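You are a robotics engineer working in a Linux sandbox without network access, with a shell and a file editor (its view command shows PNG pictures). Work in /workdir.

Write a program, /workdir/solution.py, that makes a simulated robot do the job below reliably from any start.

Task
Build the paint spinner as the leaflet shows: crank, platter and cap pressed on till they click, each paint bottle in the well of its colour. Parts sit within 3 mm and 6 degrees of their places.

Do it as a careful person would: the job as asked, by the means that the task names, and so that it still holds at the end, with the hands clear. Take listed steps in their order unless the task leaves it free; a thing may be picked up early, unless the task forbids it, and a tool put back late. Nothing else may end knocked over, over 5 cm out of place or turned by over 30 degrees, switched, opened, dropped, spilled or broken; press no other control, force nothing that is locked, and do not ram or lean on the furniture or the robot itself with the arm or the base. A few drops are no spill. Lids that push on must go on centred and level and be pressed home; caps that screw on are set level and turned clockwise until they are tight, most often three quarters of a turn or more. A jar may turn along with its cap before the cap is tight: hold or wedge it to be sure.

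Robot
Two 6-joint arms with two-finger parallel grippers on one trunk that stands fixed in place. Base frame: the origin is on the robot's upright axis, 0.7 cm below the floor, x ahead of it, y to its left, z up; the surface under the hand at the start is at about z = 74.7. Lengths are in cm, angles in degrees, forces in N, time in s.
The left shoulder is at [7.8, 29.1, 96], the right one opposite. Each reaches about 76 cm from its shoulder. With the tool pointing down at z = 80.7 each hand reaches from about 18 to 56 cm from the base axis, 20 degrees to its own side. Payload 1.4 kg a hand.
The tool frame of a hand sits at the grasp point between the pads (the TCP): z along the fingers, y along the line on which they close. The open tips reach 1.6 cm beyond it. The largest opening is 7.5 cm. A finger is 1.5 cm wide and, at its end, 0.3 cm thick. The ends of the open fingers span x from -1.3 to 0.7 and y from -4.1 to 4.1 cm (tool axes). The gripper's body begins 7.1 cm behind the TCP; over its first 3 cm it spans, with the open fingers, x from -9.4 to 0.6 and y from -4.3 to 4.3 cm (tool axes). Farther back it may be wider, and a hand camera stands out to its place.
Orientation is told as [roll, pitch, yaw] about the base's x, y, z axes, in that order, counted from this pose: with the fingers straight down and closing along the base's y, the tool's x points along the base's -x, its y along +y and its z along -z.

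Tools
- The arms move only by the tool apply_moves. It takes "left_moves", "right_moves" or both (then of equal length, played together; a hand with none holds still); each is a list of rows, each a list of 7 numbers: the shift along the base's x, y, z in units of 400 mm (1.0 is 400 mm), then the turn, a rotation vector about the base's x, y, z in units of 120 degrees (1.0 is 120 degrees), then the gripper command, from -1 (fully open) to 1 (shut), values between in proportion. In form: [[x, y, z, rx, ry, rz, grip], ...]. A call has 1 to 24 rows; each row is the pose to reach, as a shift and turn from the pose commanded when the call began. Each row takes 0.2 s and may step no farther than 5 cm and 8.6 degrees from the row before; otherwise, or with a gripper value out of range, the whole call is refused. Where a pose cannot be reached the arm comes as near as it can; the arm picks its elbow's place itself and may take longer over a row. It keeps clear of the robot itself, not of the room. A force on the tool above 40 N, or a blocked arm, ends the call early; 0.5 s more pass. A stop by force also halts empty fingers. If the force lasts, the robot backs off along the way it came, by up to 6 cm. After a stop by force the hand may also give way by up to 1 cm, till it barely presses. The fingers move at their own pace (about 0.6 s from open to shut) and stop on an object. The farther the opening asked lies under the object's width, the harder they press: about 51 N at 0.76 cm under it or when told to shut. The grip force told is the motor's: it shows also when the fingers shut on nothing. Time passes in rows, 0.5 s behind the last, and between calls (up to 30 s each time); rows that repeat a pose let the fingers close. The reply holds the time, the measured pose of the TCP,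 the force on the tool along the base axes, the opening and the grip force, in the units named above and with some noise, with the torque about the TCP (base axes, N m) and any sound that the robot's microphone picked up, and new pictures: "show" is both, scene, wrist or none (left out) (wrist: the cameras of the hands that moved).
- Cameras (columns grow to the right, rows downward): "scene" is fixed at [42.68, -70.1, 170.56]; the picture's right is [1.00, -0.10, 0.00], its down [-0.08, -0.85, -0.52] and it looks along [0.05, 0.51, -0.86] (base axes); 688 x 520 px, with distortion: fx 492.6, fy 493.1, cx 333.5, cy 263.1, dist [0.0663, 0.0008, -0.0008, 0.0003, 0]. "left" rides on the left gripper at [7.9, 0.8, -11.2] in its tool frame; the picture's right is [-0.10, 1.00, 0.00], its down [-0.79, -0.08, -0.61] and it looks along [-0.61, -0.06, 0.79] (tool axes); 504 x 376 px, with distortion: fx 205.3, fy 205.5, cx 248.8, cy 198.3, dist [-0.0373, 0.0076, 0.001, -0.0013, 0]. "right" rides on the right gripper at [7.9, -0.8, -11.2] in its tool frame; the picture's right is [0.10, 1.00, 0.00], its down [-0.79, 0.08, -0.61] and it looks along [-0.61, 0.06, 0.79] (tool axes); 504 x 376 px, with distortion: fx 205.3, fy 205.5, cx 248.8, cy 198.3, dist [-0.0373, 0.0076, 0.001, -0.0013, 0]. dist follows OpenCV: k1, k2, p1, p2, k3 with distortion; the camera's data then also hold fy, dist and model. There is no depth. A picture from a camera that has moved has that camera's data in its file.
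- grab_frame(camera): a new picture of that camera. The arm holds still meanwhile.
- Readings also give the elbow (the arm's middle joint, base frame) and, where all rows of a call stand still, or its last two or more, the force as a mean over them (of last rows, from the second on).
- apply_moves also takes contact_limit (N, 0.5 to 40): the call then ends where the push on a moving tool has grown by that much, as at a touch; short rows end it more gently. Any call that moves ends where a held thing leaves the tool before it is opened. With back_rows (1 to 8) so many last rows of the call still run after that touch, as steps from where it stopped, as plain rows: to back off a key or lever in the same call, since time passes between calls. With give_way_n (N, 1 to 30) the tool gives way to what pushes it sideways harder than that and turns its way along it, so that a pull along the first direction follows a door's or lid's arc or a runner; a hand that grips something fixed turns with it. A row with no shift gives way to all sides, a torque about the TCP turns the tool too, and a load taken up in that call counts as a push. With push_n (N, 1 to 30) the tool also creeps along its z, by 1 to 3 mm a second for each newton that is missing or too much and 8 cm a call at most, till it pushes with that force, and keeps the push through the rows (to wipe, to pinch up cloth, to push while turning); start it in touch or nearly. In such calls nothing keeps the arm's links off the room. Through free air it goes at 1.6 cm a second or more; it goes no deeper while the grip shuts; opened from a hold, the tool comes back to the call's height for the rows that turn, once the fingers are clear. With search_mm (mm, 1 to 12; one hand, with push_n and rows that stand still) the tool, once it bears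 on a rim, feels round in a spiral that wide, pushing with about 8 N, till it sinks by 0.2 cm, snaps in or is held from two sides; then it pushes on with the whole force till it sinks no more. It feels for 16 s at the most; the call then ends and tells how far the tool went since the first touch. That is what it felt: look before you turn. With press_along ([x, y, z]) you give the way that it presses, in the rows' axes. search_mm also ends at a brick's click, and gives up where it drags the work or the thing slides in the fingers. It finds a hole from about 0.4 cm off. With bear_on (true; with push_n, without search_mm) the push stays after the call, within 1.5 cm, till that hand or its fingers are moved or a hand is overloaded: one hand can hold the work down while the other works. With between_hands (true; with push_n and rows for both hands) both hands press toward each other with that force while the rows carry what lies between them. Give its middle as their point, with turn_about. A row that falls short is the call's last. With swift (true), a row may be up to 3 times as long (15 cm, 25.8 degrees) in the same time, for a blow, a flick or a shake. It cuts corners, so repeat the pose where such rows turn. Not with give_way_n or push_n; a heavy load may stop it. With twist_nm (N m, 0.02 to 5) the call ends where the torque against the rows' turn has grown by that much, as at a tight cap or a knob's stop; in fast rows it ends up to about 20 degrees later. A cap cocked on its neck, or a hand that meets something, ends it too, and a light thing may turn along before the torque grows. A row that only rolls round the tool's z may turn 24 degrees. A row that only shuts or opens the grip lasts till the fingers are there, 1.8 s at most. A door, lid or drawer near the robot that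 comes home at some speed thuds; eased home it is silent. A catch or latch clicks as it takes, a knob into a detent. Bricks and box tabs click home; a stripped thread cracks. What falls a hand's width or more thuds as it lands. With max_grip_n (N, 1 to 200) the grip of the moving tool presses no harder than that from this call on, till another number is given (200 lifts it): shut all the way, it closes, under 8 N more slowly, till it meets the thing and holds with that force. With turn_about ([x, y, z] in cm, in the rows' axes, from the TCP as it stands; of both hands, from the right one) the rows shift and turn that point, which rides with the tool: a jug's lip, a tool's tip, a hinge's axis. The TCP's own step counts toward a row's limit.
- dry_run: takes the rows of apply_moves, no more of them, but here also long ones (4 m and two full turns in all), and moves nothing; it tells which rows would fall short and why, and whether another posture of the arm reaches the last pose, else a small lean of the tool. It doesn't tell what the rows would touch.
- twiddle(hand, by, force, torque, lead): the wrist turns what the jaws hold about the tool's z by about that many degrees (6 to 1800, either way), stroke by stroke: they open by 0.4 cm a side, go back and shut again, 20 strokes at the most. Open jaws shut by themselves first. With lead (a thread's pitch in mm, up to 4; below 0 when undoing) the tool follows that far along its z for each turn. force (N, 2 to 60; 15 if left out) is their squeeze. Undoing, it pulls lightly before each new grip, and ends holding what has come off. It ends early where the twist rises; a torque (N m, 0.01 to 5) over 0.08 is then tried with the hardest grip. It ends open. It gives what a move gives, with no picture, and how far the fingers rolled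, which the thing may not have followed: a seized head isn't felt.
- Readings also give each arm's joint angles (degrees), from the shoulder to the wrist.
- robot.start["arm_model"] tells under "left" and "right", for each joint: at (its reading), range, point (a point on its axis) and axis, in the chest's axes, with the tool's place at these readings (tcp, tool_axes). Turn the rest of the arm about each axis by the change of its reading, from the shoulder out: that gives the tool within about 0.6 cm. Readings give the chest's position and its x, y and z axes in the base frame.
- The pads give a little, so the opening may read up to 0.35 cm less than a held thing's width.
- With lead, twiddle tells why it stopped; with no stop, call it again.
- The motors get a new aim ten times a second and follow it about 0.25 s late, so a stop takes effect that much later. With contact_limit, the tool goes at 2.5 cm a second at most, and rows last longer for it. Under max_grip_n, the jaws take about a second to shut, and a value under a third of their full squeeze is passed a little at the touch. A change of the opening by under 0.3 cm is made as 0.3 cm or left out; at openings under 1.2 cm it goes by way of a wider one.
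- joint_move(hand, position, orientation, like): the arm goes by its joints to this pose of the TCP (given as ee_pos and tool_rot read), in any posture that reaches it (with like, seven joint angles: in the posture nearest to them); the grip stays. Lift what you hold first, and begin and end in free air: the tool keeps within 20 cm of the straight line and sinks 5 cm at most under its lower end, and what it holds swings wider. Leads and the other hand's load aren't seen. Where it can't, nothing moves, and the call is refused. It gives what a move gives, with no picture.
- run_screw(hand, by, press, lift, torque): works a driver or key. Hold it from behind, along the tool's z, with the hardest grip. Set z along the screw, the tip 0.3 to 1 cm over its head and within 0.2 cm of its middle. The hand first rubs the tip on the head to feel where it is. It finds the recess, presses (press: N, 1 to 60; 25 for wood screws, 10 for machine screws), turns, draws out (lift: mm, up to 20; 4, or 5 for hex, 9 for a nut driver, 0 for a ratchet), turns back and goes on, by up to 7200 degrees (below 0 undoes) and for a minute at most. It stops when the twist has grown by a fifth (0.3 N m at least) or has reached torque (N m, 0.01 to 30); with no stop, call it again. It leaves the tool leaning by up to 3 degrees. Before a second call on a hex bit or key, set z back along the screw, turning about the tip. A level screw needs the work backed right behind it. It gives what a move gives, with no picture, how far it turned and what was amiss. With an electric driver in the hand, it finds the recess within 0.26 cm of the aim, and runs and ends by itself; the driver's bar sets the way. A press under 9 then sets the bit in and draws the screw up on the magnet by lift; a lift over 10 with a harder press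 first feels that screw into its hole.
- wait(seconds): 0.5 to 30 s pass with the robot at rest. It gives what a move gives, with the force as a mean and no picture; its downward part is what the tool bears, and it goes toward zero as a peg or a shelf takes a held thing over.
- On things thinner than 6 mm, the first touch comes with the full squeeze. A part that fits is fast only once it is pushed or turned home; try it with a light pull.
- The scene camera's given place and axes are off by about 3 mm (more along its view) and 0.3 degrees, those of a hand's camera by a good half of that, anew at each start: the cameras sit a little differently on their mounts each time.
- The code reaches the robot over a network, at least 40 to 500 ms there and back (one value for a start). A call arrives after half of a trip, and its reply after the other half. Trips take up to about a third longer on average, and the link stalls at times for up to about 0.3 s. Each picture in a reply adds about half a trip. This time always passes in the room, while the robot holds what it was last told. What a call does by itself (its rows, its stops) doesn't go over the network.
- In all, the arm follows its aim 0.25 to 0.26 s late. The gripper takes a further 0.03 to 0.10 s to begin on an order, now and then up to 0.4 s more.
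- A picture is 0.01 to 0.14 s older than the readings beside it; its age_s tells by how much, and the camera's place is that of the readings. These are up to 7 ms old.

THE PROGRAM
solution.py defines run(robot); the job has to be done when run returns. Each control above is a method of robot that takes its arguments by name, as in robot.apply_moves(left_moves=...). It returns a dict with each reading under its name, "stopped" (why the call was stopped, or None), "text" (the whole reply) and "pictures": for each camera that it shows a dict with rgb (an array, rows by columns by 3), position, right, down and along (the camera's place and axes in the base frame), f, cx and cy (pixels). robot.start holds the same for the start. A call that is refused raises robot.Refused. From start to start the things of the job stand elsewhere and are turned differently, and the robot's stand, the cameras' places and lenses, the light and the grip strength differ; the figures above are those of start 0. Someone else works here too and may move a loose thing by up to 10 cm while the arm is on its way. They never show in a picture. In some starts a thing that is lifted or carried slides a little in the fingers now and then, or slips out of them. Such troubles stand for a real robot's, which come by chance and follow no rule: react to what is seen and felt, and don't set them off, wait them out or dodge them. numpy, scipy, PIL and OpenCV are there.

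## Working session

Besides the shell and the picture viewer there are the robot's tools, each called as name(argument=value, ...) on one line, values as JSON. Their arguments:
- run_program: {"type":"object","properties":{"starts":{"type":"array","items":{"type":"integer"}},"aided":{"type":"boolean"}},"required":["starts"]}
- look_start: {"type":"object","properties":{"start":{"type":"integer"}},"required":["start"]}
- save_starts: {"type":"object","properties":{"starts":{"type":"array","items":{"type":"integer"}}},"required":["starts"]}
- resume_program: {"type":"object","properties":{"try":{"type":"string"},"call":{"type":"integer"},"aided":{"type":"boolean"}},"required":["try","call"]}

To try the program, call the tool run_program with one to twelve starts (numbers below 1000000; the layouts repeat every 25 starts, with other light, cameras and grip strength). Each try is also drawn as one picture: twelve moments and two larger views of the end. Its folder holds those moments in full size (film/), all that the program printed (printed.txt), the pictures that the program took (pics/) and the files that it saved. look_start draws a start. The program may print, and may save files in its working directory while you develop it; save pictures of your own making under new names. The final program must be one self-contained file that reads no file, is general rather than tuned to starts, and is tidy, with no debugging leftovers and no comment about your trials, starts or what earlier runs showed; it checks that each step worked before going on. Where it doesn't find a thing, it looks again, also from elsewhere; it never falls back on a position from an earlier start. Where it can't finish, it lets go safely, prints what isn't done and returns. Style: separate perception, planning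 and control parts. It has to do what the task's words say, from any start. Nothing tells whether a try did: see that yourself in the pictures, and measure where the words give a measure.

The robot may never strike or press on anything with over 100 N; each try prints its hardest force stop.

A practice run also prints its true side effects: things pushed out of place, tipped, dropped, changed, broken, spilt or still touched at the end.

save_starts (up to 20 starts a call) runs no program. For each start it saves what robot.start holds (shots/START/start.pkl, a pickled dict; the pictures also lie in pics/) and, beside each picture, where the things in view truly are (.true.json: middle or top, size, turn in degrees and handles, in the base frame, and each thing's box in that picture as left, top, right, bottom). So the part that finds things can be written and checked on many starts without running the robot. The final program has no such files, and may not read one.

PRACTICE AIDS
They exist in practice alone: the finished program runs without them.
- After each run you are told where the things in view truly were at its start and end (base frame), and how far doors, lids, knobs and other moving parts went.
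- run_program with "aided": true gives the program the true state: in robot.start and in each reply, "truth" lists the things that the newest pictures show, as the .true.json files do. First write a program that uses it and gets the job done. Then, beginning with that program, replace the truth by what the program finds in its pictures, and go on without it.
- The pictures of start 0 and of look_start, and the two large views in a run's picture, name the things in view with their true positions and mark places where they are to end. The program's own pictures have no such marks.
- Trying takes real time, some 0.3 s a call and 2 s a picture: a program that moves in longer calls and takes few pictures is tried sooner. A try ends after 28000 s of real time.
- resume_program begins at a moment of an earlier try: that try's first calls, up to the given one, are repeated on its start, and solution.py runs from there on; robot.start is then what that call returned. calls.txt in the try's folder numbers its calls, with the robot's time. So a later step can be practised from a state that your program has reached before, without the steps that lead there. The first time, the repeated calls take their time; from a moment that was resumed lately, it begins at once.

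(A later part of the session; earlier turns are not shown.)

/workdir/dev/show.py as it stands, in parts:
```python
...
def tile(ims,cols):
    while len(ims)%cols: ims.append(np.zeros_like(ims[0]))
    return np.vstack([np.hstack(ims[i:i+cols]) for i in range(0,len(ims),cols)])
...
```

View /workdir/view/v.png

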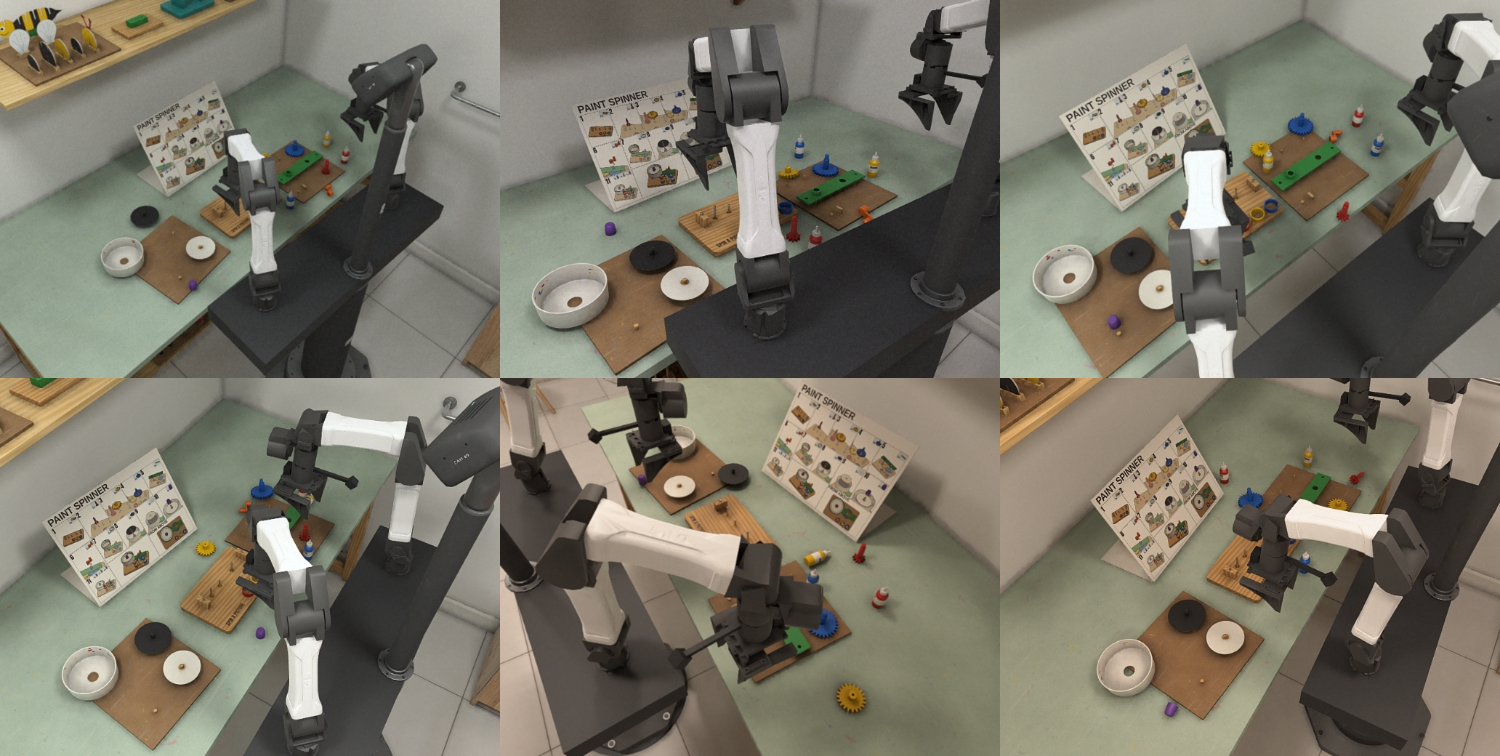

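run_program(starts=[3,5,7,13,15,20], aided=true)

```text
start 3: the program crashed; ended at 7 s after 3 calls; force stops 0; side effects: none; picture: runs/010_start3/film.png
truly, at the start (base frame, cm): spinner base middle [45.4, 9.3, 77.4], turned -85.0 degrees; red gear middle [31.5, 2.0, 77.7], turned -6.0 degrees; yellow gear middle [56.5, -16.4, 76.5], turned 58.0 degrees; blue gear middle [51.6, -27.6, 78.1], turned -84.0 degrees; gear bridge middle [41.9, -21.0, 77.3], turned -84.0 degrees; splash guard middle [39.2, 53.5, 77.5], turned 8.0 degrees; round card middle [29.8, 33.2, 77.5], turned -82.0 degrees; red paint bottle middle [24.0, 1.7, 78.6], turned -80.0 degrees; yellow paint bottle middle [42.3, -38.7, 78.6], turned -137.0 degrees; blue paint bottle middle [64.9, -28.0, 78.6], turned 133.0 degrees; orange crank middle [27.3, -18.8, 75.8], turned -171.0 degrees; black platter middle [42.6, 35.0, 77.0], turned -82.0 degrees; purple cap middle [59.2, 39.4, 75.7], turned 31.0 degrees; bowl board middle [34.8, 40.7, 76.4], turned -82.0 degrees; gear board middle [42.4, -21.0, 75.5], turned -84.0 degrees
truly, at the end (base frame, cm): spinner base middle [45.4, 9.3, 77.4], turned -85.0 degrees; red gear middle [31.5, 2.0, 77.7], turned -6.0 degrees; yellow gear middle [56.5, -16.4, 76.5], turned 58.0 degrees; blue gear middle [51.6, -27.6, 78.1], turned -84.0 degrees; gear bridge middle [41.9, -21.0, 77.3], turned -84.0 degrees; splash guard middle [39.2, 53.5, 77.5], turned 8.0 degrees; round card middle [29.8, 33.2, 77.5], turned -82.0 degrees; red paint bottle middle [24.0, 1.7, 78.6], turned -80.0 degrees; yellow paint bottle middle [42.3, -38.7, 78.6], turned -137.0 degrees; blue paint bottle middle [64.9, -28.0, 78.6], turned 133.0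 degrees; orange crank middle [27.3, -18.8, 75.8], turned -171.0 degrees; black platter middle [42.6, 35.0, 77.0], turned -82.0 degrees; purple cap middle [59.2, 39.4, 75.7], turned 31.0 degrees; bowl board middle [34.8, 40.7, 76.4], turned -82.0 degrees
Traceback (most recent call last):
  File "solution.py", line 1184, in run
    Builder(robot).survey()
    ~~~~~~~~~~~~~~~~~~~~~^^
  File "solution.py", line 1171, in survey
    self.find_base()
    ~~~~~~~~~~~~~~^^
  File "solution.py", line 1144, in find_base
    raise Trouble("the base is not in sight")
<run_path>.Trouble: the base is not in sight

start 5: the program ran to its end; ended at 73 s after 46 calls; force stops 0; side effects: none; picture: runs/010_start5/film.png
truly, at the start (base frame, cm): spinner base middle [47.8, -5.4, 77.1], turned -90.0 degrees; red gear middle [37.4, -35.8, 78.2], turned -34.0 degrees; yellow gear middle [63.1, -15.3, 75.4], turned -7.0 degrees; blue gear middle [60.7, -47.9, 77.6], turned -59.0 degrees; gear bridge middle [45.1, -34.3, 77.0], turned -91.0 degrees; splash guard middle [63.2, 38.6, 77.2], turned -139.0 degrees; round card middle [43.8, 24.8, 77.2], turned -96.0 degrees; red paint bottle middle [47.0, -52.9, 78.3], turned 93.0 degrees; yellow paint bottle middle [44.0, -52.2, 75.6], turned -178.0 degrees; blue paint bottle middle [32.8, -28.8, 79.1], turned 147.0 degrees; orange crank middle [61.9, -38.0, 75.1], turned 126.0 degrees; black platter middle [56.3, 21.3, 76.7], turned 92.0 degrees; purple cap middle [31.5, 3.7, 75.4], turned -169.0 degrees; gear board middle [45.6, -34.3, 75.2], turned -91.0 degrees; bowl board middle [50.4, 31.0, 76.1], turned -96.0 degrees
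truly, at the end (base frame, cm): spinner base middle [47.8, -5.4, 77.1], turned -90.0 degrees; red gear middle [37.4, -35.8, 78.2], turned -34.0 degrees; yellow gear middle [63.1, -15.3, 75.4], turned -7.0 degrees; blue gear middle [60.7, -47.9, 77.6], turned -59.0 degrees; gear bridge middle [45.1, -34.3, 77.0], turned -91.0 degrees; splash guard middle [63.2, 38.6, 77.2], turned -139.0 degrees; round card middle [43.8, 24.8, 77.2], turned -96.0 degrees; red paint bottle middle [47.0, -52.9, 78.3], turned 93.0 degrees; yellow paint bottle middle [44.0, -52.2, 75.6], turned -178.0 degrees; blue paint bottle middle [32.8, -28.8, 79.1], turned 147.0 degrees; orange crank middle [61.9, -38.0, 75.1], turned 126.0 degrees; black platter middle [56.3, 21.3, 76.7], turned 92.0 degrees; purple cap middle [31.5, 3.7, 75.4], turned -169.0 degrees; gear board middle [45.6, -34.3, 75.2], turned -91.0 degrees

start 7: the program crashed; ended at 7 s after 3 calls; force stops 0; side effects: none; picture: runs/010_start7/film.png
truly, at the start (base frame, cm): spinner base middle [47.2, 11.7, 77.6], turned -99.0 degrees; red gear middle [60.5, 1.4, 77.9], turned 165.0 degrees; yellow gear middle [31.6, 11.7, 75.9], turned -160.0 degrees; blue gear middle [42.6, -41.8, 77.5], turned -39.0 degrees; gear bridge middle [40.5, -18.4, 77.5], turned -96.0 degrees; splash guard middle [55.6, 58.5, 77.5], turned -110.0 degrees; round card middle [38.0, 40.6, 77.7], turned -105.0 degrees; red paint bottle middle [27.0, -21.1, 79.6], turned 169.0 degrees; yellow paint bottle middle [50.1, -22.4, 79.6], turned 115.0 degrees; blue paint bottle middle [69.1, -33.6, 78.8], turned 161.0 degrees; orange crank middle [47.6, -11.1, 76.4], turned 63.0 degrees; black platter middle [56.5,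 35.8, 77.2], turned -58.0 degrees; purple cap middle [31.7, 52.6, 76.4], turned -52.0 degrees; bowl board middle [45.5, 45.7, 76.6], turned -105.0 degrees; gear board middle [41.0, -18.5, 75.7], turned -96.0 degrees
truly, at the end (base frame, cm): spinner base middle [47.2, 11.7, 77.6], turned -99.0 degrees; red gear middle [60.5, 1.4, 77.9], turned 165.0 degrees; yellow gear middle [31.6, 11.7, 75.9], turned -160.0 degrees; blue gear middle [42.6, -41.8, 77.5], turned -39.0 degrees; gear bridge middle [40.5, -18.4, 77.5], turned -96.0 degrees; splash guard middle [55.6, 58.5, 77.5], turned -110.0 degrees; round card middle [38.0, 40.6, 77.7], turned -105.0 degrees; red paint bottle middle [27.0, -21.1, 79.6], turned 169.0 degrees; yellow paint bottle middle [50.1, -22.4, 79.6], turned 115.0 degrees; blue paint bottle middle [69.1, -33.6, 78.8], turned 161.0 degrees; orange crank middle [47.6, -11.1, 76.4], turned 63.0 degrees; black platter middle [56.5, 35.8, 77.2], turned -58.0 degrees; purple cap middle [31.7, 52.6, 76.4], turned -52.0 degrees; bowl board middle [45.5, 45.7, 76.6], turned -105.0 degrees
Traceback (most recent call last):
  File "solution.py", line 1184, in run
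    Builder(robot).survey()
    ~~~~~~~~~~~~~~~~~~~~~^^
  File "solution.py", line 1171, in survey
    self.find_base()
    ~~~~~~~~~~~~~~^^
  File "solution.py", line 1144, in find_base
    raise Trouble("the base is not in sight")
<run_path>.Trouble: the base is not in sight

start 13: the program ran to its end; ended at 84 s after 46 calls; force stops 0; side effects: none; picture: runs/010_start13/film.png
truly, at the start (base frame, cm): spinner base middle [49.0, -4.3, 76.3], turned -89.0 degrees; red gear middle [76.3, -30.8, 76.5], turned -124.0 degrees; yellow gear middle [48.2, -60.7, 74.6], turned 136.0 degrees; blue gear middle [53.9, -42.3, 76.9], turned -93.0 degrees; gear bridge middle [45.2, -34.4, 76.1], turned -93.0 degrees; splash guard middle [52.7, 41.2, 76.3], turned -160.0 degrees; round card middle [44.0, 20.3, 76.3], turned -83.0 degrees; red paint bottle middle [70.5, -45.0, 77.4], turned -160.0 degrees; yellow paint bottle middle [66.2, -24.9, 74.7], turned 89.0 degrees; blue paint bottle middle [58.3, -32.0, 78.2], turned -176.0 degrees; orange crank middle [36.3, -34.1, 75.0], turned 126.0 degrees; black platter middle [62.5, 17.5, 75.8], turned -98.0 degrees; purple cap middle [35.2, 30.6, 75.4], turned -143.0 degrees; bowl board middle [49.1, 27.8, 75.2], turned -83.0 degrees; gear board middle [45.7, -34.4, 74.4], turned -93.0 degrees
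truly, at the end (base frame, cm): spinner base middle [49.0, -4.3, 76.3], turned -89.0 degrees; red gear middle [76.3, -30.8, 76.5], turned -124.0 degrees; yellow gear middle [48.2, -60.7, 74.6], turned 136.0 degrees; blue gear middle [53.9, -42.3, 76.9], turned -93.0 degrees; gear bridge middle [45.2, -34.4, 76.1], turned -93.0 degrees; splash guard middle [52.7, 41.2, 76.3], turned -160.0 degrees; round card middle [44.0, 20.3, 76.3], turned -83.0 degrees; red paint bottle middle [70.5, -45.0, 77.4], turned -160.0 degrees; yellow paint bottle middle [66.2, -24.9, 74.7], turned 89.0 degrees; blue paint bottle middle [58.3, -32.0, 78.2], turned -176.0 degrees; black platter middle [62.5, 17.5, 75.8], turned -98.0 degrees; purple cap middle [35.2, 30.6, 75.4], turned -143.0 degrees; gear board middle [45.7, -34.4, 74.4], turned -93.0 degrees

start 15: the program ran to its end; ended at 91 s after 46 calls; force stops 0; side effects: none; picture: runs/010_start15/film.png
truly, at the start (base frame, cm): spinner base middle [46.6, 5.6, 77.9], turned -93.0 degrees; red gear middle [30.8, -42.6, 76.1], turned -4.0 degrees; yellow gear middle [32.0, -25.9, 77.0], turned 45.0 degrees; blue gear middle [58.9, -15.7, 78.3], turned 86.0 degrees; gear bridge middle [41.7, -24.7, 77.8], turned -93.0 degrees; splash guard middle [58.7, 53.7, 77.9], turned 4.0 degrees; round card middle [40.8, 34.8, 78.0], turned -98.0 degrees; red paint bottle middle [71.4, -21.1, 79.1], turned 144.0 degrees; yellow paint bottle middle [49.3, -42.0, 79.1], turned 170.0 degrees; blue paint bottle middle [31.9, 2.4, 79.1], turned -102.0 degrees; orange crank middle [31.5, -12.6, 76.7], turned 40.0 degrees; black platter middle [53.7, 33.0, 77.5], turned -98.0 degrees; purple cap middle [43.5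, 57.6, 76.1], turned -157.0 degrees; gear board middle [42.2, -24.7, 76.0], turned -93.0 degrees; bowl board middle [47.6, 40.7, 76.9], turned -98.0 degrees
truly, at the end (base frame, cm): spinner base middle [46.6, 5.6, 77.9], turned -93.0 degrees; red gear middle [30.8, -42.6, 76.1], turned -4.0 degrees; yellow gear middle [32.0, -25.9, 77.0], turned 45.0 degrees; blue gear middle [58.9, -15.7, 78.3], turned 86.0 degrees; gear bridge middle [41.7, -24.7, 77.8], turned -93.0 degrees; splash guard middle [58.7, 53.7, 77.9], turned 4.0 degrees; round card middle [40.8, 34.8, 78.0], turned -98.0 degrees; red paint bottle middle [71.4, -21.1, 79.1], turned 144.0 degrees; yellow paint bottle middle [49.3, -42.0, 79.1], turned 170.0 degrees; blue paint bottle middle [31.9, 2.4, 79.1], turned -102.0 degrees; orange crank middle [31.5, -12.6, 76.7], turned 40.0 degrees; black platter middle [53.7, 33.0, 77.5], turned -98.0 degrees; purple cap middle [43.5, 57.6, 76.1], turned -157.0 degrees; bowl board middle [47.6, 40.7, 76.9], turned -98.0 degrees; gear board middle [42.2, -24.7, 76.0], turned -93.0 degrees

start 20: the program ran to its end; ended at 72 s after 46 calls; force stops 0; side effects: none; picture: runs/010_start20/film.png
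truly, at the start (base frame, cm): spinner base middle [55.9, 11.1, 76.4], turned -91.0 degrees; red gear middle [45.8, -14.8, 77.4], turned 105.0 degrees; yellow gear middle [68.2, -20.1, 75.3], turned -158.0 degrees; blue gear middle [42.1, -33.8, 76.8], turned 72.0 degrees; gear bridge middle [52.8, -19.1, 76.2], turned -88.0 degrees; splash guard middle [64.0, 59.4, 76.3], turned -86.0 degrees; round card middle [45.5, 39.8, 76.4], turned -97.0 degrees; red paint bottle middle [72.9, -32.6, 74.8], turned 87.0 degrees; yellow paint bottle middle [34.6, -14.8, 74.8], turned 92.0 degrees; blue paint bottle middle [55.8, -37.5, 77.5], turned -170.0 degrees; orange crank middle [35.6, 0.2, 74.3], turned -157.0 degrees; black platter middle [63.1, 37.5, 75.9], turned 0.0 degrees; purple cap middle [41.3, 14.7, 74.7], turned -26.0 degrees; gear board middle [53.3, -19.1, 74.4], turned -88.0 degrees; bowl board middle [52.3, 45.8, 75.3], turned -97.0 degrees
truly, at the end (base frame, cm): spinner base middle [55.9, 11.1, 76.4], turned -91.0 degrees; red gear middle [45.8, -14.8, 77.4], turned 105.0 degrees; yellow gear middle [68.2, -20.1, 75.3], turned -158.0 degrees; blue gear middle [42.1, -33.8, 76.8], turned 72.0 degrees; gear bridge middle [52.8, -19.1, 76.2], turned -88.0 degrees; splash guard middle [64.0, 59.4, 76.3], turned -86.0 degrees; round card middle [45.5, 39.8, 76.4], turned -97.0 degrees; red paint bottle middle [72.9, -32.6, 74.8], turned 87.0 degrees; yellow paint bottle middle [34.6, -14.8, 74.8], turned 92.0 degrees; blue paint bottle middle [55.8, -37.5, 77.5], turned -170.0 degrees; orange crank middle [35.6, 0.2, 74.3], turned -157.0 degrees; black platter middle [63.1, 37.5, 75.9], turned 0.0 degrees; purple cap middle [41.3, 14.7, 74.7], turned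 -26.0 degrees; bowl board middle [52.3, 45.8, 75.3], turned -97.0 degrees
```

```bash
cd /workdir; ls runs/010_start3/pics; grep -v cand runs/010_start15/log.txt | cut -c1-150 | head -18; for s in 5 13 15 20; do grep cmp runs/010_start$s/log.txt | cut -d' ' -f4- > /tmp/c$s; done; paste /tmp/c5 /tmp/c13; paste /tmp/c15 /tmp/c20; python3 -c "
import cv2,sys,glob; sys.path.insert(0,'dev')
from show import tile
cv2.imwrite('view/v.png',tile([cv2.imread(sorted(glob.glob(f'runs/010_start{s}/pics/*scene.png'))[-1]) for s in (3,7)],2))"
```

```text
000_left.json
000_left.png
000_right.json
000_right.png
000_scene.json
000_scene.png
004_scene.json
004_scene.png
[1 3s]   . l 12 [-7.42 26.51  4.96] {} F [-0.3, -1.0, -1.7] gap 7.50 0.10  {"left joints allow a turn about the tool's z of": '[120.0, -120.0]'}
[2 6s]   . r 12 [ -9.68 -15.51   5.14] {} F [1.2, -1.3, 1.2] gap 7.50 0.10  {"right joints allow a turn about the tool's z of": '[120.0, -120.0]'}
[4 12s]   . l 19 [ 22.43 -47.61  -8.44] {} F [-1.2, 0.2, 0.0] gap 7.50 0.10  {"left joints allow a turn about the tool's z of": '[120.0, -120.0]'}
[5 12s] fit#1 calib spinner base 0.86 415 sd [0.06 0.06 0.03 0.15 0.17 0.1 ] err [-1.18  0.01 -0.02] tilt 4.6/0 yaw -1.3
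[6 16s]   . l 11 [ 1.67  2.23 -5.45] {} F [3.6, -2.1, 1.2] gap 7.50 0.10  {"left joints allow a turn about the tool's z of": '[170.0, -60.0]'}
[7 16s] fit#2 calib spinner base 0.81 435 sd [0.02 0.02 0.02 0.08 0.11 0.06] err [-0.52  0.25 -0.23] tilt 0.2/0 yaw 0.6
[8 20s]   . l 9 [-8.53 -5.65 -0.88] {} F [2.1, -2.5, -0.6] gap 7.50 0.00  {"left joints allow a turn about the tool's z of": '[150.0, -90.0]'}
[9 20s] fit#3 calib spinner base 0.78 466 sd [0.03 0.04 0.03 0.1  0.11 0.12] err [-0.77 -0.01 -0.19] tilt 0.1/0 yaw 0.5
[10 23s]   . l 9 [9.37 2.56 2.39] {} F [-5.2, 3.6, -1.5] gap 7.50 0.10  {"left joints allow a turn about the tool's z of": '[120.0, -120.0]'}
[11 23s] fit#4 calib spinner base 0.86 464 sd [0.04 0.04 0.02 0.12 0.16 0.08] err [-0.55  0.31 -0.13] tilt 0.4/0 yaw 0.1
[12 26s]   . l 9 [-4.83 10.97 -0.8 ] {} F [2.0, -0.4, 0.0] gap 7.50 0.10  {"left joints allow a turn about the tool's z of": '[80.0, -160.0]'}
[13 26s] fit#5 calib spinner base 0.77 339 sd [0.04 0.03 0.05 0.14 0.15 0.09] err [-0.82  0.36 -0.5 ] tilt 0.2/0 yaw 0.4
[14 30s]   . l 9 [  5.27 -14.14  -0.42] {} F [-6.0, 4.3, -0.6] gap 7.50 0.00  {"left joints allow a turn about the tool's z of": '[60.0, -180.0]'}
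[15 30s] fit#6 calib spinner base 0.89 385 sd [0.05 0.03 0.03 0.16 0.19 0.1 ] err [-0.52  0.17 -0.2 ] tilt 0.2/0 yaw 0.1
[15 30s] mount [ 0.04 -0.15 -0.07] 0.47 [  7.78   0.84 -11.23]
[15 30s] errors left [-0.83 -0.34  0.51 -2.76  4.17  1.7  -1.83 -0.24 -0.24  0.03 -0.03  0.17] [0.94 1.1  2.2  1.49 1.68 1.41]
[16 34s]   . l 10 [-21.55   6.72  10.47] {} F [-1.4, 1.5, -1.4] gap 7.50 0.10  {"left joints allow a turn about the tool's z of": '[120.0, -130.0]'}
[18 38s]   . l 12 [29.66 10.4  -1.31] {} F [-5.8, 1.6, -1.9] gap 7.50 0.20  {"left joints allow a turn about the tool's z of": '[120.0, -120.0]'}
red gear err [ 0.15 -0.1  -1.14] tilt 2.2/0 yaw -1.1	red gear err [-0.14 -0.08  0.4 ] tilt 0.6/0 yaw 0.1
yellow gear err [ 0.14  0.42 -0.82] tilt 3.2/0 yaw -7.8	yellow gear err [-0.05 -0.56 -1.36] tilt 178.1/0 yaw -8.2
blue gear err [ 0.18 -0.06 -0.47] tilt 9.6/9 yaw 0.5	blue gear err [ 0.21 -0.6  -0.61] tilt 2.2/0 yaw 0.9
gear bridge err [-0.   -0.16 -0.61] tilt 5.5/0 yaw 0.2	gear bridge err [-0.5  -0.62  0.61] tilt 7.0/0 yaw -0.4
orange crank err [ 0.43  0.04 -0.94] tilt 92.7/89 yaw 0.5	orange crank err [ 0.06 -0.38 -0.75] tilt 89.3/89 yaw 2.2
splash guard err [-0.05  0.37 -0.95] tilt 0.7/0 yaw 0.0	splash guard err [-0.56 -0.13 -0.08] tilt 0.8/0 yaw 0.0
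black platter err [ 0.04  0.51 -0.97] tilt 0.9/0 yaw 0.0	black platter err [-0.09 -0.13 -0.32] tilt 0.1/0 yaw 0.0
round card err [ 0.06  0.31 -0.24] tilt 0.6/0 yaw -0.0	round card err [-0.12 -0.34  0.3 ] tilt 0.3/0 yaw -0.0
purple cap err [-0.01  0.55  0.07] tilt 1.4/0 yaw -0.0	purple cap err [-0.67 -0.26 -0.22] tilt 2.3/0 yaw 0.0
blue paint bottle err [ 0.01  0.04 -1.07] tilt 2.1/0 yaw -0.0	blue paint bottle err [ 0.13 -0.34 -0.29] tilt 1.5/0 yaw 0.0
yellow paint bottle err [ 0.27 -0.57 -0.97] tilt 87.3/90 yaw 0.0	yellow paint bottle err [ 0.14 -0.42 -0.12] tilt 90.4/90 yaw 0.0
red paint bottle err [ 0.3  -0.09 -0.68] tilt 1.0/0 yaw 0.0	red paint bottle err [-0.04 -0.43  0.05] tilt 1.0/0 yaw 0.0
gear board err [-0.13 -0.27 -0.79] tilt 1.0/0 yaw 0.5	gear board err [ 3.37 61.71  0.26] tilt 1.2/0 yaw 10.8
bowl board err [-0.39  0.32 -1.2 ] tilt 0.8/0 yaw 0.3	bowl board err [-0.07 -0.12  0.23] tilt 0.1/0 yaw 0.4
red gear err [-0.4  -0.37 -0.85] tilt 99.9/101 yaw -4.7	red gear err [-0.48 -0.66 -0.35] tilt 1.8/0 yaw -2.1
yellow gear err [-0.4  -0.66 -0.9 ] tilt 1.7/0 yaw -8.4	yellow gear err [-0.54 -0.95 -0.12] tilt 13.0/12 yaw 8.5
blue gear err [-0.36 -0.09 -0.81] tilt 9.1/8 yaw 0.0	blue gear err [-0.41 -1.22  0.07] tilt 9.2/9 yaw 0.2
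gear bridge err [-0.56 -0.82 -0.7 ] tilt 5.3/0 yaw -2.3	gear bridge err [-0.48 -1.15 -0.09] tilt 0.9/0 yaw -0.5
orange crank err [-0.53 -0.17 -0.68] tilt 94.1/89 yaw -0.6	orange crank err [-0.41 -0.86  0.26] tilt 87.0/89 yaw 1.7
splash guard err [-0.63  0.29 -0.59] tilt 6.9/7 yaw -0.0	splash guard err [-0.25 -0.56  0.23] tilt 7.9/6 yaw 0.0
black platter err [-0.75  0.47 -1.17] tilt 1.4/0 yaw -0.0	black platter err [-0.3  -0.68 -0.26] tilt 1.7/0 yaw -0.0
round card err [-1.23  0.33 -0.47] tilt 0.7/0 yaw -0.0	round card err [-0.92 -0.72  0.32] tilt 0.8/0 yaw -0.0
purple cap err [-0.78  0.39  0.02] tilt 94.3/95 yaw 0.0	purple cap err [-0.52 -0.89  0.33] tilt 1.0/0 yaw -0.0
blue paint bottle err [-0.65  0.05 -0.52] tilt 0.5/0 yaw -0.0	blue paint bottle err [-0.44 -0.87 -0.18] tilt 1.3/0 yaw -0.0
yellow paint bottle err [-0.21 -0.15 -0.89] tilt 1.9/0 yaw -0.0	yellow paint bottle err [-0.56 -1.19  0.25] tilt 91.0/90 yaw 0.0
red paint bottle err [-0.38  0.11 -0.55] tilt 0.7/0 yaw -0.0	red paint bottle err [-0.5  -1.01  0.05] tilt 91.0/90 yaw -0.0
gear board err [-0.62  0.07 -0.41] tilt 0.3/0 yaw 0.6	gear board err [-0.79 -0.96 -0.17] tilt 0.9/0 yaw -0.2
bowl board err [-1.09  0.38 -0.72] tilt 0.4/0 yaw 0.3	bowl board err [-0.26 -0.74  0.32] tilt 0.2/0 yaw -0.3
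```

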